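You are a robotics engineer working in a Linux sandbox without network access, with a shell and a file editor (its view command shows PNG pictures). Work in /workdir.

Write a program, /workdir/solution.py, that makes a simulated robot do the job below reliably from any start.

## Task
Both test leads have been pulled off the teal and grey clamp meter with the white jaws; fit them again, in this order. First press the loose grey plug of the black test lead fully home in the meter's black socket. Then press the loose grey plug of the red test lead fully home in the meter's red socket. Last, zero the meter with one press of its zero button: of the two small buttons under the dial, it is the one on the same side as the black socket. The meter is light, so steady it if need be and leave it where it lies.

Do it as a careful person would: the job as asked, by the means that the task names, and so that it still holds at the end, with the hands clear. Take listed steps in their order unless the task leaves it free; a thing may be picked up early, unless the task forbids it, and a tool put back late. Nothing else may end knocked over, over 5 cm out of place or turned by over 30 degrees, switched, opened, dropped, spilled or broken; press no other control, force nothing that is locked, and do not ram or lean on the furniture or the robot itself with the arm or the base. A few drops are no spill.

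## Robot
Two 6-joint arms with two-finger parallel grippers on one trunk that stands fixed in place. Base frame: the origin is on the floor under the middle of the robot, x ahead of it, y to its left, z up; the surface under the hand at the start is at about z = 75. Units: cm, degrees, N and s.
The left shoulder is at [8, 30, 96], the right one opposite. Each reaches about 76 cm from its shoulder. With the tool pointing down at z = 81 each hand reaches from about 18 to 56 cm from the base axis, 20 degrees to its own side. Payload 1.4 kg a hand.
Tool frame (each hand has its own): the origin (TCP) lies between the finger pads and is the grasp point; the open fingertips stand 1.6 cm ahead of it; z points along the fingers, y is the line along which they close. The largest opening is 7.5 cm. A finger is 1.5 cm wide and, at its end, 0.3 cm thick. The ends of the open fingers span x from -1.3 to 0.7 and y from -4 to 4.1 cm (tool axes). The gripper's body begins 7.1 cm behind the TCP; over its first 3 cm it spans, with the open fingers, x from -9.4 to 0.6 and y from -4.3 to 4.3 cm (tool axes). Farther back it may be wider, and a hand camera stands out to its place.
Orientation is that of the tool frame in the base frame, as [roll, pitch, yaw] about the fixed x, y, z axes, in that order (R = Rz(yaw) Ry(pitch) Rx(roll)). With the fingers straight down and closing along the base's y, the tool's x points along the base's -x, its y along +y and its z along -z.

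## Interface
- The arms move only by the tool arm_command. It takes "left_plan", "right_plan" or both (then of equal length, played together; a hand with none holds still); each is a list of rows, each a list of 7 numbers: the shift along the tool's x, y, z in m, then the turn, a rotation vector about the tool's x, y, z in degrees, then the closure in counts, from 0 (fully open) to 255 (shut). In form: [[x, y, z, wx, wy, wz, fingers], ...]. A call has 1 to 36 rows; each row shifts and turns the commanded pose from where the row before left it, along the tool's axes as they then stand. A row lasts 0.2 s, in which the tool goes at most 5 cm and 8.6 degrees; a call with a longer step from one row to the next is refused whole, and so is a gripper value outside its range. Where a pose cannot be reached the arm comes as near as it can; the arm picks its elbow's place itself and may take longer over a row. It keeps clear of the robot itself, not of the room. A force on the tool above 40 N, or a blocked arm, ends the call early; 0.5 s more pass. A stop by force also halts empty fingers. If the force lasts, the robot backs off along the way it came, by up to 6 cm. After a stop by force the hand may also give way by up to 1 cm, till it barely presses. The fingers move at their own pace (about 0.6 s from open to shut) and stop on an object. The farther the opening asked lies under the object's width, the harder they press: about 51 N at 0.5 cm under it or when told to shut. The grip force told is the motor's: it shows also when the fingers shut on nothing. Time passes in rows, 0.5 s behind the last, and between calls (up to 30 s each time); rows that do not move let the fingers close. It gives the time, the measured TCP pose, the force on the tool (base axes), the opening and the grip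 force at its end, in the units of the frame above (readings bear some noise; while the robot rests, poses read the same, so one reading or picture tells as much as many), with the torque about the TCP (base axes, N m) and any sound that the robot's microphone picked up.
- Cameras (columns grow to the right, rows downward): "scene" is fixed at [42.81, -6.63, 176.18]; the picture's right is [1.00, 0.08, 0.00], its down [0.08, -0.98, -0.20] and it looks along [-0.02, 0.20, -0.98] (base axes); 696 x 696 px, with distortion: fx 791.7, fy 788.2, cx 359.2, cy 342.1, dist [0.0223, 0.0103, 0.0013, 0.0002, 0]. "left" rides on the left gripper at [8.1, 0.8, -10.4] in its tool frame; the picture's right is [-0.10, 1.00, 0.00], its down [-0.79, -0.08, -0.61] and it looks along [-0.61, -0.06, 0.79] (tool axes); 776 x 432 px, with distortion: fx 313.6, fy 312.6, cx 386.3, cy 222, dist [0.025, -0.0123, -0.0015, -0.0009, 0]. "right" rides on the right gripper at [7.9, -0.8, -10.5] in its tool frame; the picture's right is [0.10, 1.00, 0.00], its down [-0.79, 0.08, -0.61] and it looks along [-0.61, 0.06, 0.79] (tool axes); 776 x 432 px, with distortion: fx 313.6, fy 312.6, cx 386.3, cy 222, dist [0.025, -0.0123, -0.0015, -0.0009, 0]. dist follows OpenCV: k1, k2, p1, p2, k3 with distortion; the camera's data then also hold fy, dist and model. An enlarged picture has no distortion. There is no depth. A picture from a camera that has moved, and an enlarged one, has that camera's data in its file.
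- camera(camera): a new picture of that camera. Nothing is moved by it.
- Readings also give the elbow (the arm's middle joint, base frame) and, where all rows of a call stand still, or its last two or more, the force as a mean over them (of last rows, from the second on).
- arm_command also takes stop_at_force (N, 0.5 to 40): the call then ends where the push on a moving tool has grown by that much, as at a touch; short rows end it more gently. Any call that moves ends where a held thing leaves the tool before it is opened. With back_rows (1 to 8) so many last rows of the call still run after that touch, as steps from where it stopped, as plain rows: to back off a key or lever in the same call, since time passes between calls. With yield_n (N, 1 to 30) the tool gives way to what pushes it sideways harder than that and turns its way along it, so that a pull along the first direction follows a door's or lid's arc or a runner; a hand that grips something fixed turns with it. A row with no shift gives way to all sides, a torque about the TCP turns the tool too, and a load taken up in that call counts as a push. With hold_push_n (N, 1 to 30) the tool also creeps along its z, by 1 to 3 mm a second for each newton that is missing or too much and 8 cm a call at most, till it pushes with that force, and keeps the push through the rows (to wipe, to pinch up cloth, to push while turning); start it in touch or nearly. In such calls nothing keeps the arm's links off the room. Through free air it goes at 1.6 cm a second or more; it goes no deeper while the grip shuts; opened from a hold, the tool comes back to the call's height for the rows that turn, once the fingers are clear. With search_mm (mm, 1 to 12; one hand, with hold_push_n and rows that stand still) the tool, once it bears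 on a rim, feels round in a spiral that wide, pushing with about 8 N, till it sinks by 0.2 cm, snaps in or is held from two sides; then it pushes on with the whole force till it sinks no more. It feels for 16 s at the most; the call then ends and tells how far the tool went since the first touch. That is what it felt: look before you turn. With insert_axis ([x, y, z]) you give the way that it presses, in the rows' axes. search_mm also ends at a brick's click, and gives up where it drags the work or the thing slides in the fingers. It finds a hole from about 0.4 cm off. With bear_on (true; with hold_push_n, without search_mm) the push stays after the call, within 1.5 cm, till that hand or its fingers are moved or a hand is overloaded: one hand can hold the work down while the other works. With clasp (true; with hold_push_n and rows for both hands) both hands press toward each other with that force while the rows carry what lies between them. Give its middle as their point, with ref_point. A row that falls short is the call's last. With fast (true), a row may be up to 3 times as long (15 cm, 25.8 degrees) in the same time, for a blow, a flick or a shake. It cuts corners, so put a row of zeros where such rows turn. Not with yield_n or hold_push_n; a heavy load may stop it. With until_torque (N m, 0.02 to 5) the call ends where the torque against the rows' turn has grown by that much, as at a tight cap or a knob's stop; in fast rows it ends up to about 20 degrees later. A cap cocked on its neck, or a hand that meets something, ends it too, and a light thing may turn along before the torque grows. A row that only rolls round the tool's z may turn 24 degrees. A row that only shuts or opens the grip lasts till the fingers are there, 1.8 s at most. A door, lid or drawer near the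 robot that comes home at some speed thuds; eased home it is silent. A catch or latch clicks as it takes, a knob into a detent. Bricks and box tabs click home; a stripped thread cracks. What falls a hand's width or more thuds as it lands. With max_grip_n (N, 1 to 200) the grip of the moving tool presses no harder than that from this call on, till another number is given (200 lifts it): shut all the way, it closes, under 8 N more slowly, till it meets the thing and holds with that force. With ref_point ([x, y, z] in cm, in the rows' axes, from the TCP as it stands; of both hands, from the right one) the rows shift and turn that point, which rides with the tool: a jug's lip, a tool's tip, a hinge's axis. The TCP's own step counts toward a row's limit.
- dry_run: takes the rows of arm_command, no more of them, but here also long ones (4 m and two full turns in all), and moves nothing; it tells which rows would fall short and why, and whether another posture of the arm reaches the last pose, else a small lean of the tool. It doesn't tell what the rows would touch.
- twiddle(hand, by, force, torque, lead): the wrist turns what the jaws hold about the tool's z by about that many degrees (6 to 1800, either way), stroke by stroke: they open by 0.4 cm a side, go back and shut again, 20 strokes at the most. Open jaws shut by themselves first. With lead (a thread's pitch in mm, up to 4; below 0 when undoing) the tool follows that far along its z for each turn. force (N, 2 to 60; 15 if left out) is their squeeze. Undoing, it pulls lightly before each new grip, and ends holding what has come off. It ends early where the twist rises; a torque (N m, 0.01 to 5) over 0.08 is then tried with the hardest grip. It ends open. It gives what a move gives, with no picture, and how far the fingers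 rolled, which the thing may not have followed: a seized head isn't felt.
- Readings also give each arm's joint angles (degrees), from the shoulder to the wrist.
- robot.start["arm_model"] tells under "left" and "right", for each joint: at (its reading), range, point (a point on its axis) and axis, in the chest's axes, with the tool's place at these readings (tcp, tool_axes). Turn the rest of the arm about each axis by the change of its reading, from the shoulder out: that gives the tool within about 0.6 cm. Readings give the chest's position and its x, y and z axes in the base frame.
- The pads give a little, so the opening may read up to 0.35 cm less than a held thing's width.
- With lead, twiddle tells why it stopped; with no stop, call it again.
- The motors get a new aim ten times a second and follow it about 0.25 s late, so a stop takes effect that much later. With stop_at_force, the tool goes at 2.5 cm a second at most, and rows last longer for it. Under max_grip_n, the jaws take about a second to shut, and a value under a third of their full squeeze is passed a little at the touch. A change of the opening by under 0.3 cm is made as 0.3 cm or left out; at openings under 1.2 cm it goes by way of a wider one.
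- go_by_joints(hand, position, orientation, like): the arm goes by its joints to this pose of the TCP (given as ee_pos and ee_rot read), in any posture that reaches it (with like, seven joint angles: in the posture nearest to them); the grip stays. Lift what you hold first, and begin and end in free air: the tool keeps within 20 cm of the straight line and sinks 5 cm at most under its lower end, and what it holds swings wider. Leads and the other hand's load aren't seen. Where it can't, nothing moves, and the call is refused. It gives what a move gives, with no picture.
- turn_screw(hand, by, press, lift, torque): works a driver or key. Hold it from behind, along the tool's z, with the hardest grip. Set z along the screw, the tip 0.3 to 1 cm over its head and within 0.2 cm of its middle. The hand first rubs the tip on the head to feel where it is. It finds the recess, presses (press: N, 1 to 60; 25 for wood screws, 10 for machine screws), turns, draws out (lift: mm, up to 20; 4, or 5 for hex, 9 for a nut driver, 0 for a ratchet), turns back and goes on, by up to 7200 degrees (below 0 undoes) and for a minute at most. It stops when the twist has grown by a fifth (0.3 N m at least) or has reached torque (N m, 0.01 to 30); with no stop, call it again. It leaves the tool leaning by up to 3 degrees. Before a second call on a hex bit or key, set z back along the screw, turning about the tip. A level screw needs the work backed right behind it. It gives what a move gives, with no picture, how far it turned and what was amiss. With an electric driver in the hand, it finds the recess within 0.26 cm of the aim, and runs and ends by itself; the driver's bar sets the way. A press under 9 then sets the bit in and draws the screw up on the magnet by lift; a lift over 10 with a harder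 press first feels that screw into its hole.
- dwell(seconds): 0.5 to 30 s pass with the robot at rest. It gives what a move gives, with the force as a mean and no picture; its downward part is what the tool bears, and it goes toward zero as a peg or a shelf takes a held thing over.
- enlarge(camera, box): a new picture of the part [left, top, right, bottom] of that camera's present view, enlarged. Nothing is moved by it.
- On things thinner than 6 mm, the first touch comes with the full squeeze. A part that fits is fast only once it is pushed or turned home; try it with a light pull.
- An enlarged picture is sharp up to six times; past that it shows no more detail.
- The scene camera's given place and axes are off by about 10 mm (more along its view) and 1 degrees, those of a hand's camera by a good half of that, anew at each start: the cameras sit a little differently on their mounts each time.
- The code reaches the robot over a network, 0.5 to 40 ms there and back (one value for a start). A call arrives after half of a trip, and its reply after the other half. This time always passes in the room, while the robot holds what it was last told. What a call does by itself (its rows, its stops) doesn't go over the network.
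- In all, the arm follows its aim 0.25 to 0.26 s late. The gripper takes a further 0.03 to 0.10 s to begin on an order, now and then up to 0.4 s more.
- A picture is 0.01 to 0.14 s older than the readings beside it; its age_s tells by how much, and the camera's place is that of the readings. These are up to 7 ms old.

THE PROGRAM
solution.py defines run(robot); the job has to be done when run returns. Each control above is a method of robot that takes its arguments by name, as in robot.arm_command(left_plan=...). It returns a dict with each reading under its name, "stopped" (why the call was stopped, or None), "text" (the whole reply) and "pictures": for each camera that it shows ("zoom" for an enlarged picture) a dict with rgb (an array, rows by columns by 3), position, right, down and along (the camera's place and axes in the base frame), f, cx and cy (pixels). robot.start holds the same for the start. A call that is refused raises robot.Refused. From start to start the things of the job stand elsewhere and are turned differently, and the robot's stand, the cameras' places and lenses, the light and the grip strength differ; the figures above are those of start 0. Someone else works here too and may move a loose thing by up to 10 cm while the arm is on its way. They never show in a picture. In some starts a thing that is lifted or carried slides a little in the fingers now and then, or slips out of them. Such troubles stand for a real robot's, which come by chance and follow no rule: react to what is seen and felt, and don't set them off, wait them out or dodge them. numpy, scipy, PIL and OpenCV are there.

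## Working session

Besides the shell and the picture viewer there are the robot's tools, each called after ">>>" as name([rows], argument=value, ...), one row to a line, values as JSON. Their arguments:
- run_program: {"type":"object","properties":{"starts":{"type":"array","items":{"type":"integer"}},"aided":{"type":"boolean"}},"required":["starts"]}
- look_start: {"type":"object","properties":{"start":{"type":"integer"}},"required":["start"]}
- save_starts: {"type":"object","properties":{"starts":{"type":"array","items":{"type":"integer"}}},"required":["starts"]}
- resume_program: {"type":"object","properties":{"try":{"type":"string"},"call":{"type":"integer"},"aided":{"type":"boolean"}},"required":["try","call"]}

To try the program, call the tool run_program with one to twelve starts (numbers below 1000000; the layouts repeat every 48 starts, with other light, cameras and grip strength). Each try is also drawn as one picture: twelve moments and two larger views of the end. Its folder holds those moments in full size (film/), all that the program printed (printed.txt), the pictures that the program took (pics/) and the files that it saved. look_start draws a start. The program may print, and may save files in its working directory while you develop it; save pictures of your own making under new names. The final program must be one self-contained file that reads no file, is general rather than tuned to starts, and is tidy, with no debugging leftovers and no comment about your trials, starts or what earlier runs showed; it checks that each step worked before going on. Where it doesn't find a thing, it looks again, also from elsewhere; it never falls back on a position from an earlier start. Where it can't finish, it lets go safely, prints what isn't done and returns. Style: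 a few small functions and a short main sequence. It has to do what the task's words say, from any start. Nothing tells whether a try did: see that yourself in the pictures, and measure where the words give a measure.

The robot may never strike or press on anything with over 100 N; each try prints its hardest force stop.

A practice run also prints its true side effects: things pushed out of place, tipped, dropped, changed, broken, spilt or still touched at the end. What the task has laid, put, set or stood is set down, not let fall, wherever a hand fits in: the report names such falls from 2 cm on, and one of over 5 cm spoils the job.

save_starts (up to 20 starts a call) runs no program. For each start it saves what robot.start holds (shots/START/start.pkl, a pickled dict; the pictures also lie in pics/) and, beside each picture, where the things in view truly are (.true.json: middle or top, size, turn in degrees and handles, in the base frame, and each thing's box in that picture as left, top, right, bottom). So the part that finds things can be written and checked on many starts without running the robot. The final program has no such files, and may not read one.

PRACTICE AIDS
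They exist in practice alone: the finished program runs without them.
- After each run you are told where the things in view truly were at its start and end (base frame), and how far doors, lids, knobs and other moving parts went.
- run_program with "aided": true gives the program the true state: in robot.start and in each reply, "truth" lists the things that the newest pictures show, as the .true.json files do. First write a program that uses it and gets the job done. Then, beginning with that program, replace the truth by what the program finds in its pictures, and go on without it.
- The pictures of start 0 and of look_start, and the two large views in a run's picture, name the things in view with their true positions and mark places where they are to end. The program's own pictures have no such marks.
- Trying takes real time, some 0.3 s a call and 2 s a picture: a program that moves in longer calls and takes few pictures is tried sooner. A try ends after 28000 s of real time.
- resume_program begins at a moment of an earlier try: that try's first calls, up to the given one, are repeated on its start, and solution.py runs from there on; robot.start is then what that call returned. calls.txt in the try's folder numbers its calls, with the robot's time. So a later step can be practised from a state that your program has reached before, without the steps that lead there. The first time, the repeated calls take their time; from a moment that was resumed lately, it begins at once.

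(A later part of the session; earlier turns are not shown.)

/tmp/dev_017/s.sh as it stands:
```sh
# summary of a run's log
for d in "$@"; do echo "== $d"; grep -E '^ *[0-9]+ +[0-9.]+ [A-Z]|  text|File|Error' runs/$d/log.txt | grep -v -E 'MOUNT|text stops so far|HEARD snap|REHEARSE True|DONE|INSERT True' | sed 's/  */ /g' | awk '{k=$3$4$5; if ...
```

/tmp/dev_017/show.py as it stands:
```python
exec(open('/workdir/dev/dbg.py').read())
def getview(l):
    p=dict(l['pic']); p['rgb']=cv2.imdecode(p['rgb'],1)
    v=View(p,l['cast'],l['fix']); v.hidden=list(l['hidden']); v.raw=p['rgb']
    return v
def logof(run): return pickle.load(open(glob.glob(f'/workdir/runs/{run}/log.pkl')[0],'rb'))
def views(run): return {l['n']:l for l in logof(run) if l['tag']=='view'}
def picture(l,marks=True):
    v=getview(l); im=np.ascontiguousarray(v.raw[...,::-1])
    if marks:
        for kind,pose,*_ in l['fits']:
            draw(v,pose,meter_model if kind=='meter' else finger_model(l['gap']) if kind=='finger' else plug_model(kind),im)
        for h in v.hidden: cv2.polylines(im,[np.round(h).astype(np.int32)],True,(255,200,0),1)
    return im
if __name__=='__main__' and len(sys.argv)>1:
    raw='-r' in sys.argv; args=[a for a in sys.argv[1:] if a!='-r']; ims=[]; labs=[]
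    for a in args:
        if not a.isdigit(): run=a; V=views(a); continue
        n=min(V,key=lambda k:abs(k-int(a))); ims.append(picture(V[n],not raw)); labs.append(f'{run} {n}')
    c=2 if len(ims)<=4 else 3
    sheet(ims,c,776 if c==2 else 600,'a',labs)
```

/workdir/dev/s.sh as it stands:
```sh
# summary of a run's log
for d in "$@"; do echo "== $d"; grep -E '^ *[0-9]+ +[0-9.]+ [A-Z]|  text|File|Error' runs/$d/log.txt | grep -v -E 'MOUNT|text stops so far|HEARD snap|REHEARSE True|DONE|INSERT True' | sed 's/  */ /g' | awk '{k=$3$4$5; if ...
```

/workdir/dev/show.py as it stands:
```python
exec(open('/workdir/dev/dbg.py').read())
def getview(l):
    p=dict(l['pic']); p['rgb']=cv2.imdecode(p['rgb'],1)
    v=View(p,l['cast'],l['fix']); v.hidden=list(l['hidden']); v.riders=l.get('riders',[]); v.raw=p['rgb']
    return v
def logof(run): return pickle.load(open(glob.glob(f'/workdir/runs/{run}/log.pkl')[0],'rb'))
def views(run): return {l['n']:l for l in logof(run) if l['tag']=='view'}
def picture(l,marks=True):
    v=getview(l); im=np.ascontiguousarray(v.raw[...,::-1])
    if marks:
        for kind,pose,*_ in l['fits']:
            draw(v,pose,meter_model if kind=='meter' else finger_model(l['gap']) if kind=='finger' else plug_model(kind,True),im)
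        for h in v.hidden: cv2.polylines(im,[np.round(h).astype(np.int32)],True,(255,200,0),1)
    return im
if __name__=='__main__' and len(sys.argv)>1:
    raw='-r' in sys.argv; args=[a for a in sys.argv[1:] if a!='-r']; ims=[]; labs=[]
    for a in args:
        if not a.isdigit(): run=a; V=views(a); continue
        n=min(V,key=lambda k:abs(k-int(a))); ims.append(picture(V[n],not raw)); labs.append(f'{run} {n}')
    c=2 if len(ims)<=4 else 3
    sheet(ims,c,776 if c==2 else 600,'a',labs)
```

>>> resume_program(try="018_start9", call=216, aided=true)

```text
start 9: the program ran to its end; ended at 306 s after 39 calls; force stops 0; side effects: none; picture: runs/019_start9/film.png
truly, at the start (base frame, cm): black meter plug middle [49.1, -2.0, 76.3], turned 113.0 degrees; clamp meter middle [71.3, -4.8, 76.5], turned -77.0 degrees; red meter plug middle [37.8, -8.7, 75.7], turned -126.0 degrees; meter zero button middle [64.8, -5.2, 78.1], slid to -0.0 (shut 0.0, open 0.1); circuit board middle [48.6, -31.6, 78.6], turned 177.0 degrees; board holder middle [48.6, -31.6, 77.9], turned 177.0 degrees; needle post seven middle [43.1, -40.4, 78.7], turned to 0.0 degrees (shut 0.0, open 25.0); needle post six middle [44.5, -40.5, 78.7], turned to 0.0 degrees (shut 0.0, open 25.0); probe station middle [47.8, -35.5, 76.4], turned 176.0 degrees; red test probe middle [43.1, -23.0, 75.6], turned -87.0 degrees; needle post five middle [45.9, -40.5, 78.7], turned to 0.0 degrees (shut 0.0, open 25.0); probe needle four middle [47.2, -40.4, 78.9], slid to 0.0 (shut 0.0, open 1.2); needle point three middle [49.6, -38.0, 78.8], turned to 0.2 degrees (shut 0.0, open -6.0); needle post four middle [47.4, -40.7, 78.7], turned to 0.0 degrees (shut 0.0, open 25.0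); black test probe middle [46.0, -21.7, 75.6], turned -85.0 degrees; needle point two middle [50.9, -38.2, 78.8], turned to 0.2 degrees (shut 0.0, open -6.0)
truly, at the end (base frame, cm): black meter plug middle [59.8, -6.3, 79.7], turned 156.0 degrees; clamp meter middle [71.0, -4.9, 76.5], turned -76.0 degrees; red meter plug middle [60.0, -9.3, 79.0], turned -127.0 degrees; meter zero button middle [64.5, -5.4, 78.1], slid to -0.0 (shut 0.0, open 0.1); meter hold button middle [65.0, -7.5, 78.1], slid to -0.0 (shut 0.0, open 0.1); meter dial middle [67.7, -5.8, 78.5], turned to 35.0 degrees (shut 0.0, open 105.0); clamp jaw trigger middle [73.2, -1.1, 76.5], turned to -0.0 degrees (shut 0.0, open 18.0); small usb plug middle [67.1, -17.7, 76.0], turned -73.0 degrees; debug adapter middle [56.6, -16.3, 76.4], turned -180.0 degrees; usb stick middle [68.9, 5.9, 75.4], turned -110.0 degrees; ribbon cable middle [56.4, -20.4, 76.6], turned to -0.0 degrees (shut 0.0, open 80.0); cartridge fuse middle [64.5, 10.0, 75.3], turned -11.0 degrees; debug programmer middle [68.5, -22.2, 76.3], turned -73.0 degrees; ribbon cable middle [57.2, -22.6, 77.0], turned to 0.2 degrees (shut 0.0, open 80.0); ribbon cable middle [59.7, -24.2, 77.2], turned to -0.1 degrees (shut 0.0, open 80.0); ribbon cable plug middle [69.1, -24.1, 77.9], turned -73.0 degrees
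truly, parts that move: meter zero button slides from 0 (shut) to 1 (open) mm: -0 at the start, -0 to 1 on the way, -0 at the end; needle post seven turns from 0 (shut) to 25 (open) degrees: 0 at the start, 0 to 0 on the way, 0 at the end; needle post six turns from 0 (shut) to 25 (open) degrees: 0 at the start, 0 to 0 on the way, 0 at the end; needle post five turns from 0 (shut) to 25 (open) degrees: 0 at the start, 0 to 0 on the way, 0 at the end; probe needle four slides from 0 (shut) to 12 (open) mm: 0 at the start, 0 to 0 on the way, 0 at the end; needle point three turns from 0 (shut) to -6 (open) degrees: 0.2 at the start, 0.2 to 0.2 on the way, 0.2 at the end; needle post four turns from 0 (shut) to 25 (open) degrees: 0 at the start, 0 to 0 on the way, 0 at the end; needle point two turns from 0 (shut) to -6 (open) degrees: 0.2 at the start, 0.2 to 0.2 on the way, 0.2 at the end
   0.01  1.11] lag [ 0.53  0.44 -0.29] F [0.6 0.5 1.4] None 
down0 tip [-0.07  0.03  0.58] lag [ 0.61  0.43 -0.06] F [1.9 0.5 1.2] None 
down1 tip [-0.03  0.08  0.33] lag [ 0.6   0.37 -0.11] F [-2.7 -1.4  1.4] None 
down2 tip [0.1  0.07 0.22] lag [ 0.48  0.35 -0.29] F [-0.8 -0.5  1.8] None 
down3 tip [0.25 0.08 0.2 ] lag [ 0.35  0.31 -0.57] F [-9.  -2.9  2.5] None [('zero', 0.0), ('hold', -0.0), ('dial', 35.0)]
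down4 tip [0.38 0.06 0.14] lag [ 0.24  0.3  -0.8 ] F [4.8 0.8 2.5] click [('zero', 0.05), ('hold', -0.0), ('dial', 35.0)]
down5 tip [ 0.64  0.09 -0.02] lag [ 0.01  0.21 -0.92] F [-4.1 -1.7  3. ] click [('zero', 0.0), ('hold', -0.0), ('dial', 35.0)]
down6 tip [ 0.65  0.08 -0.04] lag [ 0.    0.22 -1.2 ] F [-4.1 -1.5  3.5] None [('zero', -0.0), ('hold', -0.0), ('dial', 35.0)]
down7 tip [ 0.75  0.1  -0.05] lag [-0.08  0.18 -1.49] F [-6.5 -0.9  4.3] None [('zero', -0.0), ('hold', -0.0), ('dial', 35.0)]
down8 tip [ 0.97  0.12 -0.02] lag [-0.28  0.11 -1.8 ] F [-3.2 -1.6  3.3] None [('zero', -0.0), ('hold', -0.0), ('dial', 35.0)]
down9 tip [ 1.24  0.13 -0.06] lag [-0.52  0.05 -2.05] F [-3.8 -0.5  4.2] None [('zero', -0.0), ('hold', -0.0), ('dial', 35.0)]
down10 tip [ 1.42  0.15 -0.1 ] lag [-0.68 -0.01 -2.3 ] F [-10.7  -2.8   4.6] None [('zero', -0.0), ('hold', -0.0), ('dial', 35.0)]
down11 tip [ 1.6   0.17 -0.09] lag [-0.84 -0.06 -2.59] F [-7.5 -1.4  4.9] None [('zero', -0.0), ('dial', 35.0), ('hold', -0.0)]
up0 tip [ 1.59  0.22 -0.04] lag [-0.82 -0.11 -2.04] F [1.4 0.8 2.8] None [('zero', -0.0), ('dial', 35.0), ('hold', -0.0)]
up1 tip [ 1.48  0.24 -0.03] lag [-0.72 -0.1  -1.46] F [-0.9  0.4  3.3] None [('zero', -0.0), ('hold', -0.0), ('dial', 35.0)]
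up2 tip [ 1.3   0.22 -0.02] lag [-0.56 -0.05 -0.88] F [0.9 0.1 2.1] None [('zero', -0.0), ('hold', -0.0), ('dial', 35.0)]
up3 tip [0.99 0.26 0.03] lag [-0.27 -0.02 -0.35] F [10.4  2.2 -0.3] None [('zero', -0.0), ('hold', -0.0), ('dial', 35.0)]
up4 tip [0.63 0.25 0.06] lag [0.05 0.07 0.2 ] F [ 3.8  1.1 -1. ] None [('zero', -0.0), ('hold', -0.0), ('dial', 35.0)]
up5 tip [0.5  0.25 0.15] lag [0.16 0.1  0.7 ] F [ 2.2  0.  -0.7] None [('zero', 0.0), ('hold', -0.0), ('dial', 35.0)]
up6 tip [0.11 0.17 0.17] lag [0.5  0.25 1.26] F [ 3.   0.7 -1.6] click [('zero', 0.1), ('hold', -0.0), ('dial', 35.0)]
up7 tip [-0.53  0.22  0.36] lag [1.08 0.34 1.63] F [11.2  1.7 -1.9] None 
up8 tip [-0.68  0.19  0.56] lag [1.2  0.4  2.02] F [ 3.9  0.4 -2.1] None 
up9 tip [-0.67  0.22  0.92] lag [1.18 0.37 2.26] F [-6.5 -1.1 -2. ] None
```

```bash
cd /workdir; sed -i 's/text stops so far|/text stops so far|text stopped in|/' dev/s.sh; W=130 N=70 sh dev/s.sh 018_start5 018_start10 018_start16
```

```text
== 018_start5
 13 10.7 SURVEY [61.98 -4.62 78.1 ] z[-0.01 0.07 1. ] h24 [] False
 22 10.7 PLUG black [53.39 15.03 75.02] z[-0.07 -0.02 1. ] h-176 anchor [-17.32 19.52] free inf ease -26 lacks -inf spots 163
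 24 33.0 GRASP left seat [52.64 16.56 75.3 ] z[-0.09 -0.07 0.99] h-177 cost 7.6 flip 1 h3 t45 r4 right 0
 30 46.7 TAKEN 1.01
 34 50.0 PRINT Starting this step again: the socket is out of reach with this grasp.
 34 50.0 BEGIN lay_down
 44 66.0 SURVEY [61.99 -4.62 78.1 ] z[-0.01 0.07 1. ] h24 [] False
 53 66.0 PLUG black [50. 18.47 75.02] z[-0.06 0.02 1. ] h-176 anchor [-17.14 19.79] free inf ease -27 lacks -inf spots 152
 58 96.1 GRASP left seat [49.16 20.2 75.28] z[-0.06 -0.04 1. ] h-177 cost 12.4 flip 1 h3 t44 r2 right 0
 62 103.9 TAKEN 1.01
 69 113.2 CARRY yaw 126 h-11 t41 r-3
 91 155.6 STOPPED stopped in row 12 (left hand): the arm was blocked; the commanded pose is now the measured one
 92 156.3 PRESS False
112 186.8 STOPPED stopped in row 16 (left hand): the arm was blocked; the commanded pose is now the measured one
113 193.0 STOPPED stopped in row 26 (left hand): the arm was blocked; the commanded pose is now the measured one
114 193.7 PRESS True
121 206.4 SURVEY [61.64 -4.17 78.1 ] z[-0.01 0.08 1. ] h23 ['black'] False
130 206.4 PLUG red [35.43 -4.3 75.04] z[-0.09 0.09 0.99] h170 anchor [-25.84 -5.26] free inf ease 42 lacks -inf spots 186
132 222.2 GRASP right seat [34.03 -1.27 75.33] z[-0.05 -0. 1. ] h167 cost 18.2 flip 1 h-13 t38 r1 right 0
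138 240.1 TAKEN 1.01
139 241.2 text right hand out of reach, approached as far as the arm can: row 3 (row 3: the arm would meet the robot's body; short
139 241.2 PRINT Starting this step again: the right arm has stopped, as a pose is out of reach.
139 241.2 BEGIN lay_down
150 259.3 SURVEY [61.64 -4.16 78.1 ] z[-0.01 0.08 1. ] h23 ['black'] False
159 259.3 PLUG red [34.85 -2.62 75.09] z[-0.19 0.17 0.97] h-165 anchor [-24.91 -5.33] free inf ease 18 lacks -inf spots 185
163 298.3 GRASP right lay down [33.58 -0.17 75.37] z[-0.18 0.14 0.97] h-170 cost 48.8 flip 1 h10 t9 r0 right 10
169 316.0 TAKEN 0.97
172 318.6 PRINT Starting this step again: the plug has to be put down and taken anew.
172 318.6 BEGIN lay_down
183 335.2 SURVEY [61.64 -4.16 78.1 ] z[-0.01 0.08 1. ] h23 ['black'] False
192 335.2 PLUG red [34.84 -4.81 75.09] z[-0.16 0.21 0.96] h-177 anchor [-25.01 -5.46] free inf ease 30 lacks -inf spots 186
193 358.2 text right hand out of reach, approached as far as the arm can: row 15 (row 15: the arm would meet the robot's body; sho
193 358.2 PRINT Starting this step again: the right arm has stopped, as a pose is out of reach.
195 361.7 SURVEY [61.64 -4.16 78.1 ] z[-0.01 0.08 1. ] h23 ['black'] False
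204 361.7 PLUG red [34.84 -4.81 75.09] z[-0.16 0.21 0.96] h-177 anchor [-24.98 -5.48] free inf ease 30 lacks -inf spots 186
205 384.1 text right hand out of reach, approached as far as the arm can: row 15 (row 15: the arm would meet the robot's body; sho
205 384.1 PRINT Starting this step again: the right arm has stopped, as a pose is out of reach.
207 387.6 SURVEY [61.64 -4.16 78.1 ] z[-0.01 0.08 1. ] h23 ['black'] False
216 387.6 PLUG red [34.84 -4.81 75.09] z[-0.16 0.21 0.96] h-177 anchor [-25.1 -5.35] free inf ease 29 lacks -inf spots 186
217 410.1 text right hand out of reach, approached as far as the arm can: row 15 (row 15: the arm would meet the robot's body; sho
217 410.1 PRINT Starting this step again: the right arm has stopped, as a pose is out of reach.
219 413.6 SURVEY [61.64 -4.16 78.1 ] z[-0.01 0.08 1. ] h23 ['black'] False
228 413.6 PLUG red [34.84 -4.81 75.09] z[-0.16 0.21 0.96] h-177 anchor [-25.05 -5.36] free inf ease 29 lacks -inf spots 186
229 434.2 text right hand out of reach, approached as far as the arm can: row 15 (row 15: the arm would meet the robot's body; sho
229 434.2 PRINT Starting this step again: the right arm has stopped, as a pose is out of reach.
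231 437.7 SURVEY [61.64 -4.16 78.1 ] z[-0.01 0.08 1. ] h23 ['black'] False
240 437.7 PLUG red [34.84 -4.81 75.09] z[-0.16 0.21 0.96] h-177 anchor [-25.11 -5.54] free inf ease 30 lacks -inf spots 186
241 458.8 text right hand out of reach, approached as far as the arm can: row 14 (row 14: the arm would meet the robot's body; sho
241 458.8 PRINT Starting this step again: the right arm has stopped, as a pose is out of reach.
243 462.3 SURVEY [61.64 -4.16 78.1 ] z[-0.01 0.08 1. ] h23 ['black'] False
252 462.3 PLUG red [34.84 -4.81 75.09] z[-0.16 0.21 0.96] h-177 anchor [-24.98 -5.39] free inf ease 30 lacks -inf spots 186
254 484.8 GRASP left lay down [33.85 -3.75 75.64] z[-0.17 0.19 0.97] h-180 cost 47.9 flip 1 h0 t10 r-1 right 10
260 499.8 TAKEN 0.97
263 502.4 PRINT Starting this step again: the plug has to be put down and taken anew.
263 502.4 BEGIN lay_down
273 518.2 SURVEY [61.64 -4.16 78.1 ] z[-0.01 0.08 1. ] h23 ['black'] False
282 518.2 PLUG red [35.56 -1.47 75.05] z[-0.14 0.07 0.99] h-164 anchor [-25.65 -5.2 ] free inf ease 16 lacks -inf spots 185
293 595.1 PRINT Starting this step again: the plug looks different from every side.
295 601.3 SURVEY [61.64 -4.16 78.1 ] z[-0.01 0.08 1. ] h23 ['black'] False
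304 601.3 PLUG red [35.55 -1.48 75.05] z[-0.13 0.07 0.99] h-164 anchor [-25.81 -5.2 ] free inf ease 16 lacks -inf spots 185
312 667.8 PRINT Starting this step again: the plug looks different from every side.
314 674.0 SURVEY [61.64 -4.16 78.1 ] z[-0.01 0.08 1. ] h23 ['black'] False
323 674.0 PLUG red [35.54 -1.48 75.05] z[-0.13 0.07 0.99] h-164 anchor [-25.86 -5.16] free inf ease 16 lacks -inf spots 185
325 697.6 GRASP right seat [33.98 1.3 75.68] z[-0.08 0.01 1. ] h-167 cost 43.7 flip 1 h13 t39 r-1 right 0
326 707.8 LATE
== 018_start10
 13 11.8 SURVEY [64.75 1.37 78.1 ] z[0.02 0. 1. ] h-180 [] False
 22 11.8 PLUG black [44.29 20.06 75.04] z[-0.08 0.07 0.99] h149 anchor [42.42 -5.08] free inf ease 23 lacks -inf spots 99
 24 41.5 GRASP left seat [44.55 19.9 74.12] z[-0.02 0.05 1. ] h148 cost 21.0 flip 1 h-33 t48 r-2 right 0
 34 61.7 TAKEN 1.0
 41 70.2 CARRY yaw -24 h-23 t45 r-0
 58 104.9 STOPPED stopped in row 14 (left hand): the arm was blocked; the commanded pose is now the measured one
 59 111.3 STOPPED stopped in row 27 (left hand): the arm was blocked; the commanded pose is now the measured one
 60 112.1 PRESS False
 78 145.3 STOPPED stopped in row 17 (left hand): the arm was blocked; the commanded pose is now the measured one
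 79 151.5 STOPPED stopped in row 26 (left hand): the arm was blocked; the commanded pose is now the measured one
 80 152.2 PRESS False
102 185.7 PRESS False
130 225.3 INSERT False
134 227.5 CARRY yaw -12 h-20 t41 r1
157 265.4 STOPPED stopped in row 16 (left hand): the arm was blocked; the commanded pose is now the measured one
158 266.1 PRESS True
165 276.6 SURVEY [62.43 3.09 78.1 ] z[0.02 0. 1. ] h-175 ['black'] False
174 276.6 PLUG red [34.59 3.22 75.25] z[-0.42 -0.58 0.7 ] h144 anchor [33.37 19.19] free inf ease 73 lacks -inf spots 136
176 303.6 GRASP right hand over [35.54 4.9 75.78] z[-0.51 -0.76 0.39] h146 cost 30.0 flip 0 h146 t9 r0 right 0
184 326.4 TAKEN 0.52
187 329.2 BEGIN hand_over
197 353.8 TAKEN 1.0
204 363.1 CARRY yaw 132 h-38 t34 r-2
224 396.3 STOPPED stopped in row 10 (left hand): the arm was blocked (hand on something outside); the commanded pose is now the me
225 402.8 STOPPED stopped in row 27 (left hand): the arm was blocked (hand on something outside); the commanded pose is now the me
226 403.6 PRESS False
245 430.2 STOPPED stopped in row 11 (left hand): the arm was blocked; the commanded pose is now the measured one
246 430.9 PRESS True
252 440.2 SURVEY [62.05 3.29 78.1 ] z[0.02 0. 1. ] h-174 ['black', 'red'] False
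252 440.2 BEGIN zero_meter
265 454.2 PRINT Starting this step again: the meter is not where it was.
267 491.7 SURVEY [62.05 3.3 78.1 ] z[0.02 0. 1. ] h-174 ['black', 'red'] False
267 491.7 BEGIN zero_meter
280 505.4 PRINT Starting this step again: the meter is not where it was.
282 541.7 SURVEY [62.05 3.3 78.1 ] z[0.02 0. 1. ] h-174 ['black', 'red'] False
282 541.7 BEGIN zero_meter
283 547.6 text left hand out of reach, approached as far as the arm can: row 16 (row 16: the arm can't take that pose from this po
283 547.6 PRINT Starting this step again: the left arm has stopped, as a pose is out of reach.
285 551.3 SURVEY [62.05 3.3 78.1 ] z[0.02 0. 1. ] h-174 ['black', 'red'] False
285 551.3 BEGIN zero_meter
318 618.4 text right hand out of reach, approached as far as the arm can: row 4 (row 4: the arm is stretched; short by 1.0 cm and 
318 618.4 PRINT Starting this step again: the right arm has stopped, as a pose is out of reach.
319 619.3 text right hand out of reach, approached as far as the arm can: row 2 (row 2: the arm is stretched; short by 1.1 cm and 
319 619.3 PRINT While letting go, the right arm has stopped, as a pose is out of reach.
321 624.0 SURVEY [64.57 4.91 78.1 ] z[0.02 0. 1. ] h-173 ['black', 'red'] False
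321 624.0 BEGIN zero_meter
347 670.5 HEARD click
348 672.4 PRESS True
351 678.2 SURVEY [64.58 4.91 78.1 ] z[0.02 0. 1. ] h-173 ['black', 'red'] True
351 678.2 END
== 018_start16
 15 14.0 SURVEY [52.93 8.9 78.1 ] z[0. 0.02 1. ] h-178 [] False
 53 153.7 PLUG black [28.71 13.93 76.19] z[-0.57 0.82 -0.01] h-142 anchor [28.71 31.79] free inf ease 15 lacks -inf spots 129
 55 158.5 GRASP left lay down [28.31 13.96 75.78] z[-0.58 0.82 -0.02] h-141 cost 50.7 flip 0 h-55 t-9 r0 right 0
 61 169.3 TAKEN 0.98
 64 171.7 PRINT Starting this step again: the plug has to be put down and taken anew.
 64 171.7 BEGIN lay_down
 75 188.5 SURVEY [52.93 8.9 78.1 ] z[0.01 0.02 1. ] h-178 [] False
 84 188.5 PLUG black [28.31 18.72 75.53] z[ 0.9 -0.44 0.07] h-115 anchor [23.91 -5.68] free inf ease -78 lacks -inf spots 124
 86 211.8 GRASP right hand over [29.17 18.9 76. ] z[ 0.89 -0.46 0.04] h-117 cost 24.4 flip 1 h63 t38 r0 right 0
 92 231.2 TAKEN 0.45
 95 234.1 BEGIN hand_over
106 252.9 TAKEN 0.98
113 264.2 CARRY yaw 84 h-93 t39 r-1
133 301.2 PRESS True
140 315.5 SURVEY [52.85 8.9 78.1 ] z[0. 0.03 1. ] h-178 ['black'] False
149 315.5 PLUG red [ 35.24 -15.31 75. ] z[ 0. -0.01 1. ] h-164 anchor [27.01 24.52] free inf ease 29 lacks -inf spots 126
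151 333.5 GRASP left seat [ 35.09 -16.3 75.77] z[0.06 0.05 1. ] h-164 cost 10.8 flip 1 h16 t31 r-2 right 0
160 345.7 TAKEN 0.98
167 353.1 CARRY yaw -84 h-85 t33 r-1
193 400.7 PRESS False
214 431.6 PRESS True
221 440.5 SURVEY [52.78 8.97 78.1 ] z[0.01 0.03 1. ] h-178 ['black', 'red'] False
221 440.5 BEGIN zero_meter
233 460.7 HEARD click
234 462.1 PRESS True
237 467.1 SURVEY [52.78 8.97 78.1 ] z[0. 0.03 1. ] h-178 ['black', 'red'] True
237 467.1 END
```

```bash
cd /workdir; W=130 N=70 sh dev/s.sh 018_start17 018_start18; grep ' bias' runs/018*/log.txt | cut -c6-120
```

```text
== 018_start17
 13 11.0 SURVEY [50.04 -4.61 78.1 ] z[ 0.04 -0.02 1. ] h-18 [] False
 23 11.0 PLUG black [29.65 -6.01 75.02] z[ 0.06 -0.02 1. ] h6 anchor [ -9.44 -24.92] free inf ease -134 lacks -inf spots 165
 25 37.8 GRASP right seat [28.55 -8.06 75.37] z[ 0.11 -0.01 0.99] h3 cost 12.9 flip 0 h3 t-6 r1 right 0
 31 48.5 TAKEN 1.0
 38 63.2 CARRY yaw 162 h138 t2 r1
 60 102.3 PRESS False
 82 133.1 PRESS False
128 199.1 INSERT False
132 201.6 CARRY yaw 156 h136 t3 r2
147 226.0 PRESS False
175 263.3 PRESS False
218 324.8 INSERT False
218 324.8 PRINT Starting this step again: the plug does not snap home.
218 324.8 BEGIN lay_down
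236 347.1 SURVEY [ 48.9 -17.8 78.1] z[0.01 0.03 1. ] h31 [] False
246 347.1 PLUG black [ 44.54 -21.4 75.3 ] z[-0.33 -0.7 0.63] h-30 anchor [-1.66 -3.38] free 7 ease -50 lacks 10 spots 207
248 390.1 PRINT Starting this step again: the plug is not where it was.
250 400.5 SURVEY [ 48.9 -17.79 78.1 ] z[0. 0.02 1. ] h31 [] False
260 400.5 PLUG black [ 44.54 -21.39 75.3 ] z[-0.33 -0.71 0.63] h-30 anchor [-1.57 -3.29] free 7 ease -49 lacks 10 spots 207
262 429.7 PRINT Starting this step again: the plug is not where it was.
264 439.9 SURVEY [ 48.9 -17.79 78.1 ] z[0.01 0.02 1. ] h31 [] False
274 439.9 PLUG black [ 44.54 -21.39 75.3 ] z[-0.33 -0.71 0.63] h-30 anchor [-1.49 -3.44] free 7 ease -47 lacks 10 spots 207
276 473.1 PRINT Starting this step again: the plug is not where it was.
278 484.4 SURVEY [ 48.9 -17.79 78.1 ] z[0.01 0.02 1. ] h31 [] False
288 484.4 PLUG black [ 44.54 -21.4 75.3 ] z[-0.33 -0.7 0.63] h-30 anchor [-1.57 -3.3 ] free 7 ease -49 lacks 10 spots 207
290 514.6 PRINT Starting this step again: the plug is not where it was.
292 525.7 SURVEY [ 48.9 -17.79 78.1 ] z[0.01 0.02 1. ] h31 [] False
302 525.7 PLUG black [ 44.54 -21.4 75.3 ] z[-0.33 -0.7 0.63] h-30 anchor [-1.54 -3.29] free 7 ease -49 lacks 10 spots 207
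304 555.9 PRINT Starting this step again: the plug is not where it was.
306 565.1 SURVEY [ 48.9 -17.79 78.1 ] z[0. 0.02 1. ] h31 [] False
316 565.1 PLUG black [ 44.55 -21.4 75.3 ] z[-0.33 -0.7 0.63] h-30 anchor [-1.49 -3.44] free 7 ease -47 lacks 10 spots 207
318 596.6 PRINT Starting this step again: the plug is not where it was.
320 604.5 SURVEY [ 48.9 -17.79 78.1 ] z[0. 0.02 1. ] h31 [] False
330 604.5 PLUG black [ 44.55 -21.39 75.3 ] z[-0.33 -0.71 0.63] h-30 anchor [-1.49 -3.44] free 7 ease -48 lacks 10 spots 207
332 635.8 PRINT Starting this step again: the plug is not where it was.
334 644.2 SURVEY [ 48.9 -17.79 78.1 ] z[0. 0.02 1. ] h31 [] False
344 644.2 PLUG black [ 44.54 -21.4 75.3 ] z[-0.33 -0.7 0.63] h-30 anchor [-1.49 -3.44] free 7 ease -48 lacks 10 spots 207
346 676.5 PRINT Starting this step again: the plug is not where it was.
348 687.9 SURVEY [ 48.9 -17.79 78.1 ] z[0.01 0.02 1. ] h31 [] False
358 687.9 PLUG black [ 44.55 -21.39 75.3 ] z[-0.33 -0.71 0.63] h-30 anchor [-1.67 -3.4 ] free 7 ease -50 lacks 10 spots 207
359 718.5 LATE
== 018_start18
 13 11.8 SURVEY [52.32 14.04 78.1 ] z[0.03 0.01 1. ] h167 [] False
 22 11.8 PLUG black [28.66 2.89 75.24] z[-0.31 0.62 0.72] h165 anchor [25.63 14.56] free inf ease 30 lacks -inf spots 126
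 24 38.3 GRASP right seat [30.24 4.93 75.81] z[-0.3 0.58 0.75] h162 cost 34.8 flip 0 h158 t13 r6 right 20
 31 51.9 TAKEN 0.99
 38 63.2 CARRY yaw -144 h35 t45 r0
 59 100.2 PRESS False
 64 103.9 PRINT Starting this step again: the meter is not where it was.
 64 103.9 BEGIN lay_down
 68 115.9 text right hand out of reach, approached as far as the arm can: row 1 (row 1: the arm can't take that pose from this pos
 68 115.9 PRINT While letting go, the right arm has stopped, as a pose is out of reach.
 78 121.8 SURVEY [47.7 6.09 78.1 ] z[ 0.04 -0. 1. ] h172 [] False
110 208.0 PLUG black [50.08 6.49 78.13] z[ 0.01 -0. 1. ] h135 anchor [-0.61 -3.44] free 0 ease -61 lacks 16 spots 144
114 224.3 GRASP left seat [49.97 6.04 78.3 ] z[0. 0. 1.] h20 cost 0.1 flip 0 h20 t15 r-0 right 0
120 235.7 TAKEN 0.99
122 236.4 BEGIN draw_lead
134 254.0 PRINT Starting this step again: the target has turned.
135 277.5 BEGIN lay_down
141 287.1 STOPPED stopped in row 4 (left hand): the held thing left the tool; the commanded pose is now the measured one
141 287.1 PRINT While letting go, the left arm has stopped, as stopped in row 4 (left hand): the held thing left the tool; the com
150 289.7 SURVEY [46.11 20.04 78.1 ] z[ 0.02 -0. 1. ] h108 [] False
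164 289.7 PLUG black [45.2 19.77 78.11] z[ 0.03 -0. 1. ] h-45 anchor [-29.16 -27.72] free inf ease 17 lacks -inf spots 161
166 334.5 GRASP left seat [47.45 20.8 78.28] z[0.01 0. 1. ] h-44 cost 5.5 flip 0 h-44 t5 r-0 right 0
174 348.1 TAKEN 0.99
192 392.1 text left hand out of reach, approached as far as the arm can: row 5 (row 5: joint 4 at its end (1 is at the shoulder); 
192 392.1 PRINT Starting this step again: the left arm has stopped, as a pose is out of reach.
192 392.1 BEGIN lay_down
206 406.7 SURVEY [36.59 13.78 78.1 ] z[0.04 0.02 1. ] h27 [] False
272 648.2 PLUG black [ 52.61 -24.89 80.98] z[ 0.57 -0.47 0.67] h16 anchor [ 29.89 -77.68] free inf ease -58 lacks -inf spots 130
274 654.0 PRINT Starting this step again: the plug is not where it was.
276 659.9 SURVEY [36.59 13.79 78.1 ] z[0.03 0.02 1. ] h27 [] False
295 733.2 LATE
018_start0/log.txt: 60  87.1  bias right black [ 0.07  0.   -0.07] elev 24 tail -1 from -103
018_start0/log.txt:115 164.2  bias left red [ 0.15  0.   -0.02] elev 30 tail 1 from 172
018_start1/log.txt: 51  78.5  bias left black [ 0.01  0.01 -0.08] elev 36 tail -1 from -20
018_start1/log.txt: 96 146.9  bias left red [ 0.06  0.04 -0.05] elev 31 tail -1 from -9
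018_start10/log.txt:161 266.1  bias left black [0.16 0.02 0.14] elev 16 tail 1 from -17
018_start10/log.txt:248 430.9  bias left red [ 0.25 -0.    0.05] elev 20 tail -1 from -53
018_start11/log.txt:137 204.1  bias left black [ 0.12  0.04 -0.07] elev 25 tail -1 from 165
018_start11/log.txt:228 332.1  bias right red [ 0.24 -0.   -0.01] elev 27 tail 1 from -110
018_start14/log.txt: 58  72.2  bias right black [ 0.03 -0.02 -0.07] elev 36 tail -1 from 12
018_start14/log.txt:103 155.4  bias right red [0.08 0.02 0.04] elev 56 tail -1 from 81
018_start15/log.txt: 54  73.6  bias right black [ 0.06  0.01 -0.11] elev 23 tail 1 from -177
018_start15/log.txt:180 293.2  bias right red [-0.4  -0.07 -0.23] elev 28 tail -1 from -169
018_start16/log.txt:136 301.2  bias left black [ 0.24 -0.01  0.03] elev 24 tail -1 from -99
018_start16/log.txt:217 431.6  bias left red [ 0.41 -0.01  0.06] elev 23 tail 1 from -87
018_start4/log.txt: 58  73.2  bias left black [-0.04  0.04 -0.15] elev 44 tail 1 from 179
018_start4/log.txt:104 137.7  bias right red [ 0.11 -0.02  0.1 ] elev 58 tail -1 from 115
018_start5/log.txt:117 193.7  bias left black [ 0.3  -0.03 -0.  ] elev 20 tail 1 from 121
018_start9/log.txt:124 145.3  bias right black [-0.29 -0.   -0.1 ] elev 24 tail 1 from 171
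018_start9/log.txt:196 244.5  bias right red [ 0.34  0.01 -0.  ] elev 24 tail 1 from -167
```

```bash
cd /workdir; grep -l search_mm runs/*/solution.py dev/*.py 2>/dev/null | head; awk '$1>=38 && $1<=84' runs/018_start17/log.txt | grep -v 'fit right black' | cut -c1-140 | sed 's/  */ /g'
```

```text
 38 63.2 CARRY yaw 162 h138 t2 r1
 38 63.2 settle [ 0.72 -0.35 -2.22] 3.7
 39 69.9 move r 7 [50.26 -6.16 83.47] h142 t4 r0 lag [-0.12 0.02 -0.6 ] F [ 0.5 -0.1 1.8] gap 0.97 lee4
 41 69.9 fit right meter [49.36 -6.81 78.55] z[ 0.06 -0.01 1. ] h-21 0.92 319 moved [-0.05 0.28 0.04] 1
 41 69.9 nudge [-0.39 0.26 -0.5 ]
 42 73.7 move r 3 [49.85 -5.87 82.87] h141 t4 r1 lag [-0.09 -0. -0.51] F [ 0.6 -0.2 1.5] gap 0.97 lee5
 44 73.7 fit right meter [49.4 -6.82 78.56] z[ 0.06 -0.01 1. ] h-21 0.92 313 moved [ 0.04 -0.01 0.01] 0
 44 73.7 nudge [ 0.01 -0.01 -1.04]
 45 76.8 move r 4 [49.95 -5.78 82.12] h141 t3 r1 lag [-0.19 -0.11 -0.81] F [0.2 0.3 2. ] gap 0.97 lee5
 47 76.8 fit right meter [49.39 -6.82 78.55] z[ 0.06 -0.01 1. ] h-21 0.88 289 moved [-0.01 0.01 -0.01] 0
 47 76.8 nudge [-0.11 -0.1 -0.3 ]
 48 81.7 move r 2 [49.94 -5.81 82.11] h141 t3 r1 lag [-0.29 -0.17 -1.11] F [3.9 2.9 4.7] gap 0.97 lee5
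 50 81.7 fit right meter [49.41 -6.87 78.53] z[ 0.06 -0.01 1. ] h-21 0.88 289 moved [ 0.02 -0.05 -0.02] 0
 50 81.7 nudge [-0.16 -0.1 -1.47]
 51 87.6 move r 7 [49.95 -5.86 81.99] h141 t2 r0 lag [-0.48 -0.23 -2.48] F [3.6 2.9 8.7] gap 0.97 lee5
 51 87.6 nudge [-0.19 -0.06 -1.35]
 52 89.3 move r 6 [49.91 -5.89 81.92] h141 t2 r-0 lag [-0.64 -0.27 -3.77] F [ 1.4 1.4 12.7] gap 0.97 lee5
 54 89.3 fit right meter [49.44 -6.94 78.35] z[0.06 0. 1. ] h-21 0.89 294 moved [ 0.03 -0.07 -0.18] 1
 55 93.5 move r 4 [49.76 -5.78 81.93] h141 t2 r-0 lag [-1.83 -0.62 -3.15] F [-7.1 -5.3 8.7] gap 0.97 lee5
 56 95.2 move r 6 [49.74 -5.92 81.82] h141 t2 r-0 lag [-3.42 -0.94 -5.24] F [-4.3 -2.7 13.7] gap 0.97 lee5
 57 96.7 move r 5 [49.6 -5.81 81.72] h141 t2 r-0 lag [-4.4 -1.39 -6.53] F [-4.3 -3.8 17.4] gap 0.97 lee5
 58 98.1 move r 4 [49.59 -5.88 81.58] h141 t3 r-0 lag [-5.54 -1.68 -7.72] F [-2.1 -1.8 22.1] gap 0.97 lee5
 59 99.4 move r 4 [50.2 -6.58 79.88] h140 t3 r-0 lag [-7.35 -1.37 -7.28] F [ 2.5 -2. 20.1] gap 0.97 lee5
 60 102.3 move r 12 [49.73 -6.37 80.89] h141 t2 r1 lag [0.18 0.48 1.03] F [-5.8 -4. -1.6] gap 0.97 lee5
 60 102.3 PRESS False
 61 103.6 move r 4 [49.65 -6.3 82.66] h141 t2 r1 lag [0.26 0.41 1.26] F [ 0. -0.1 -1.7] gap 0.97 lee5
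 61 103.6 settle [0.52 0.19 0.49] 1.6
 62 105.7 move r 8 [50.41 -5.73 85.01] h142 t3 r0 lag [ 0.05 0.03 -0.57] F [ 0.1 -0.2 1.4] gap 0.97 lee4
 64 105.7 fit right meter [49.32 -6.78 78.57] z[ 0.06 -0.01 1. ] h-21 0.97 346 moved [-0.12 0.16 0.22] 1
 64 105.7 nudge [-0.37 -0.3 -1.61]
 65 109.9 move r 5 [50.1 -5.94 83.22] h142 t3 r1 lag [-0.03 -0.06 -0.42] F [-0.3 -0.1 0.8] gap 0.97 lee4
 67 109.9 fit right meter [49.4 -6.85 78.57] z[ 0.06 -0.01 1. ] h-21 0.91 319 moved [ 0.08 -0.06 -0. ] 0
 67 109.9 nudge [-0.04 -0.12 -0.97]
 68 113.3 move r 4 [49.94 -6.13 82.01] h142 t3 r1 lag [ 0.09 0.01 -0.2 ] F [-0.6 0.1 -0.1] gap 0.97 lee5
 70 113.3 fit right meter [49.44 -6.85 78.56] z[ 0.06 -0. 1. ] h-21 0.88 288 moved [ 0.04 -0. -0. ] 0
 70 113.3 nudge [ 0.15 0.09 -0.01]
 71 116.7 move r 2 [50.08 -6.04 82.12] h142 t3 r1 lag [ 0.09 0.01 -0.32] F [-6.3 -5.3 -0.9] gap 0.97 lee5
 73 116.7 fit right meter [49.4 -6.83 78.57] z[ 0.06 -0.01 1. ] h-21 0.87 285 moved [-0.04 0.02 0.01] 0
 73 116.7 nudge [-0.09 0.01 -1.02]
 74 120.3 move r 5 [50.09 -5.98 81.33] h142 t3 r1 lag [-0.02 -0.04 -0.56] F [ 0.1 -0.6 2.5] gap 0.97 lee5
 76 120.3 fit right meter [49.4 -6.8 78.56] z[ 0.06 -0. 1. ] h-20 0.89 269 moved [-0.01 0.04 -0.01] 0
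 77 124.5 move r 7 [49.49 -6.18 80.35] h142 t4 r2 lag [-1.2 -0.22 -2.12] F [-2.5 -1.3 5.3] gap 0.97 lee4
 78 126.2 move r 6 [49.42 -6.1 80.23] h141 t4 r2 lag [-2.59 -0.68 -4.21] F [ 2.8 1.8 12.1] gap 0.97 lee4
 79 127.5 move r 4 [49.32 -6.14 80.11] h141 t5 r2 lag [-3.52 -0.92 -5.49] F [-2.3 -2.4 15.7] gap 0.97 lee4
 80 128.9 move r 4 [49.18 -6.21 79.96] h141 t5 r2 lag [-4.44 -1.16 -6.7 ] F [-0.8 -2.3 19.7] gap 0.97 lee4
 81 130.2 move r 4 [49.25 -6.56 79.76] h141 t5 r3 lag [-5.62 -1.14 -7.8 ] F [-1.3 -3.3 22.7] gap 0.97 lee4
 82 133.1 move r 12 [49.75 -6.2 80.71] h141 t3 r2 lag [0.34 0.22 0.62] F [-8.2 -4.9 -0.3] gap 0.97 lee4
 82 133.1 PRESS False
 83 134.4 move r 4 [49.68 -6.25 82.11] h142 t3 r2 lag [0.41 0.27 1.22] F [ 1.5 0.4 -2.8] gap 0.97 lee4
 83 134.4 settle [0.45 0.29 1.23] 0.7
 84 136.7 move r 9 [50.45 -5.77 85.06] h142 t2 r0 lag [ 0.05 0.08 -0.5 ] F [ 0. -0.5 1.1] gap 0.97 lee4
```

```bash
cd /workdir; awk '$1>=46 && $1<=70' runs/018_start18/log.txt | cut -c1-140 | sed 's/  */ /g'
```

```text
 46 75.4 fit right meter [54.26 16.45 79.54] z[-0.02 -0.07 1. ] h167 0.60 234 moved [-0.1 -0.09 0.07] 0
 46 75.4 nudge [-0.01 0.13 -0.96]
 47 79.7 move r 3 [53.62 15.17 82.91] h23 t49 r4 lag [-0.18 0. -0.9 ] F [5.2 5. 0.8] gap 0.99 lee16
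 48 79.7 fit right black [54.23 15.58 80.88] z[-0.02 -0.08 1. ] h22 0.83 25 moved [ 0. -0. 0.02] 0
 49 79.7 fit right meter [54.17 16.34 79.55] z[-0.01 -0.07 1. ] h167 0.57 188 moved [-0.09 -0.11 0.01] 0
 50 79.7 fit right meter [54.26 16.44 79.51] z[-0.01 -0.08 1. ] h167 0.62 245 moved [ 0.01 -0.01 -0.03] 0
 50 79.7 nudge [-0.2 -0.16 -0.59]
 51 85.5 move r 3 [53.46 15. 82.07] h23 t49 r4 lag [-0.2 0.02 -0.66] F [0.7 0.2 1.2] gap 0.99 lee16
 52 85.5 fit right black [54.09 15.44 80.02] z[-0.02 -0.07 1. ] h23 0.88 28 moved [ 0.02 0.05 -0.01] 0
 53 85.5 fit right meter [54.03 16.3 79.59] z[-0.01 -0.08 1. ] h167 0.62 199 moved [-0.23 -0.14 0.08] 0
 54 85.5 fit right meter [54.25 16.42 79.52] z[-0.02 -0.08 1. ] h167 0.63 236 moved [-0.02 -0.02 0.01] 0
 54 85.5 nudge [-0.06 0.04 -0.88]
 55 92.0 move r 4 [53.52 15.17 81.76] h23 t49 r4 lag [-0.32 -0.1 -1.23] F [-0.8 -1.4 3. ] gap 0.96 lee17
 56 92.0 fit right black [54.25 15.64 79.69] z[-0.03 -0.09 1. ] h22 0.61 20 moved [ 0.08 0.01 -0.03] 1
 56 92.0 fit right black [54.18 15.62 79.71] z[-0.05 -0.12 0.99] h18 0.57 21 moved [-0.06 -0.02 0.02] 4
 57 92.0 fit right meter [54. 16.27 79.53] z[-0.01 -0.08 1. ] h167 0.46 143 moved [-0.24 -0.15 0. ] 1
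 58 92.0 fit right meter [54.25 16.37 79.47] z[-0.02 -0.07 1. ] h167 0.51 176 moved [-0. -0.05 -0.06] 0
 59 100.2 move r 2 [53.55 15.1 81.62] h23 t50 r4 lag [-0.03 0.07 0.14] F [-3. -3.1 0.7] gap 0.96 lee17
 59 100.2 PRESS False
 60 101.5 HEARD snap
 60 101.5 move r 4 [53.24 14.78 81.93] h23 t48 r3 lag [0.28 0.39 1.83] F [-0.6 -0.1 -2.5] gap 0.99 lee16
 60 101.5 settle [-0.39 -0.16 1.64] 0.4
 61 103.9 move r 9 [52.26 13.79 82.87] h24 t46 r2 lag [0.83 1.18 2.51] F [ 3.5 2.4 -3.2] gap 0.99 lee17
 62 103.9 fit right black [52.86 14.13 80.91] z[ 0.02 -0.03 1. ] h24 0.64 15 moved [-0.03 -0.02 0.17] 1
 62 103.9 fit right black [52.75 14.09 80.91] z[0.13 0.03 0.99] h24 0.64 16 moved [-0.1 -0.05 -0.01] 7
 63 103.9 fit right meter [55.89 18.25 78.77] z[-0.08 -0.24 0.97] h162 0.06 22 moved [ 1.65 1.88 -0.69] 11
 64 103.9 fit right meter [53.21 15.17 80.57] z[ 0.02 -0.02 1. ] h168 0.49 165 moved [-1.04 -1.2 1.1 ] 4
 64 103.9 PRINT Starting this step again: the meter is not where it was.
 64 103.9 BEGIN lay_down
 65 111.2 move r 6 [47.95 6.28 81.83] h24 t45 r0 lag [ 0.05 -0.28 0.68] F [ 4.2 5.2 -3.1] gap 0.96 lee40
 65 111.2 settle [ 0.04 -0.29 -3.32] 0.5
 66 113.4 move r 8 [48.5 6.49 81.51] h25 t47 r1 lag [-0.47 -0.79 -2.31] F [-1.8 -2.3 7.4] gap 0.96 lee41
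 66 113.4 nudge [-0. -0. -0.6]
 67 114.5 move r 3 [48.68 6.71 81.39] h25 t47 r1 lag [-0.65 -1. -2.8 ] F [-2.5 -2.6 6.9] gap 0.99 lee41
 67 114.5 DONE lay_down
 68 115.9 text right hand out of reach, approached as far as the arm can: row 1 (row 1: the arm can't take that pose from this posture; sh
 68 115.9 PRINT While letting go, the right arm has stopped, as a pose is out of reach.
 69 117.5 move r 5 [47.75 5.72 82.47] h25 t46 r1 lag [1. 0.98 4.12] F [-0.3 -1.3 -3.1] gap 1.8 lee38
 70 121.8 move r 19 [ 24.53 -46.15 91. ] h-35 t15 r-1 lag [0.47 1.15 3. ] F [ 3.4 -1.4 1.1] gap 1.8 lee15
```

```bash
cd /workdir; python3 dev/show.py 018_start17 -r 47 54 73 76
```

```text
(no output)
```

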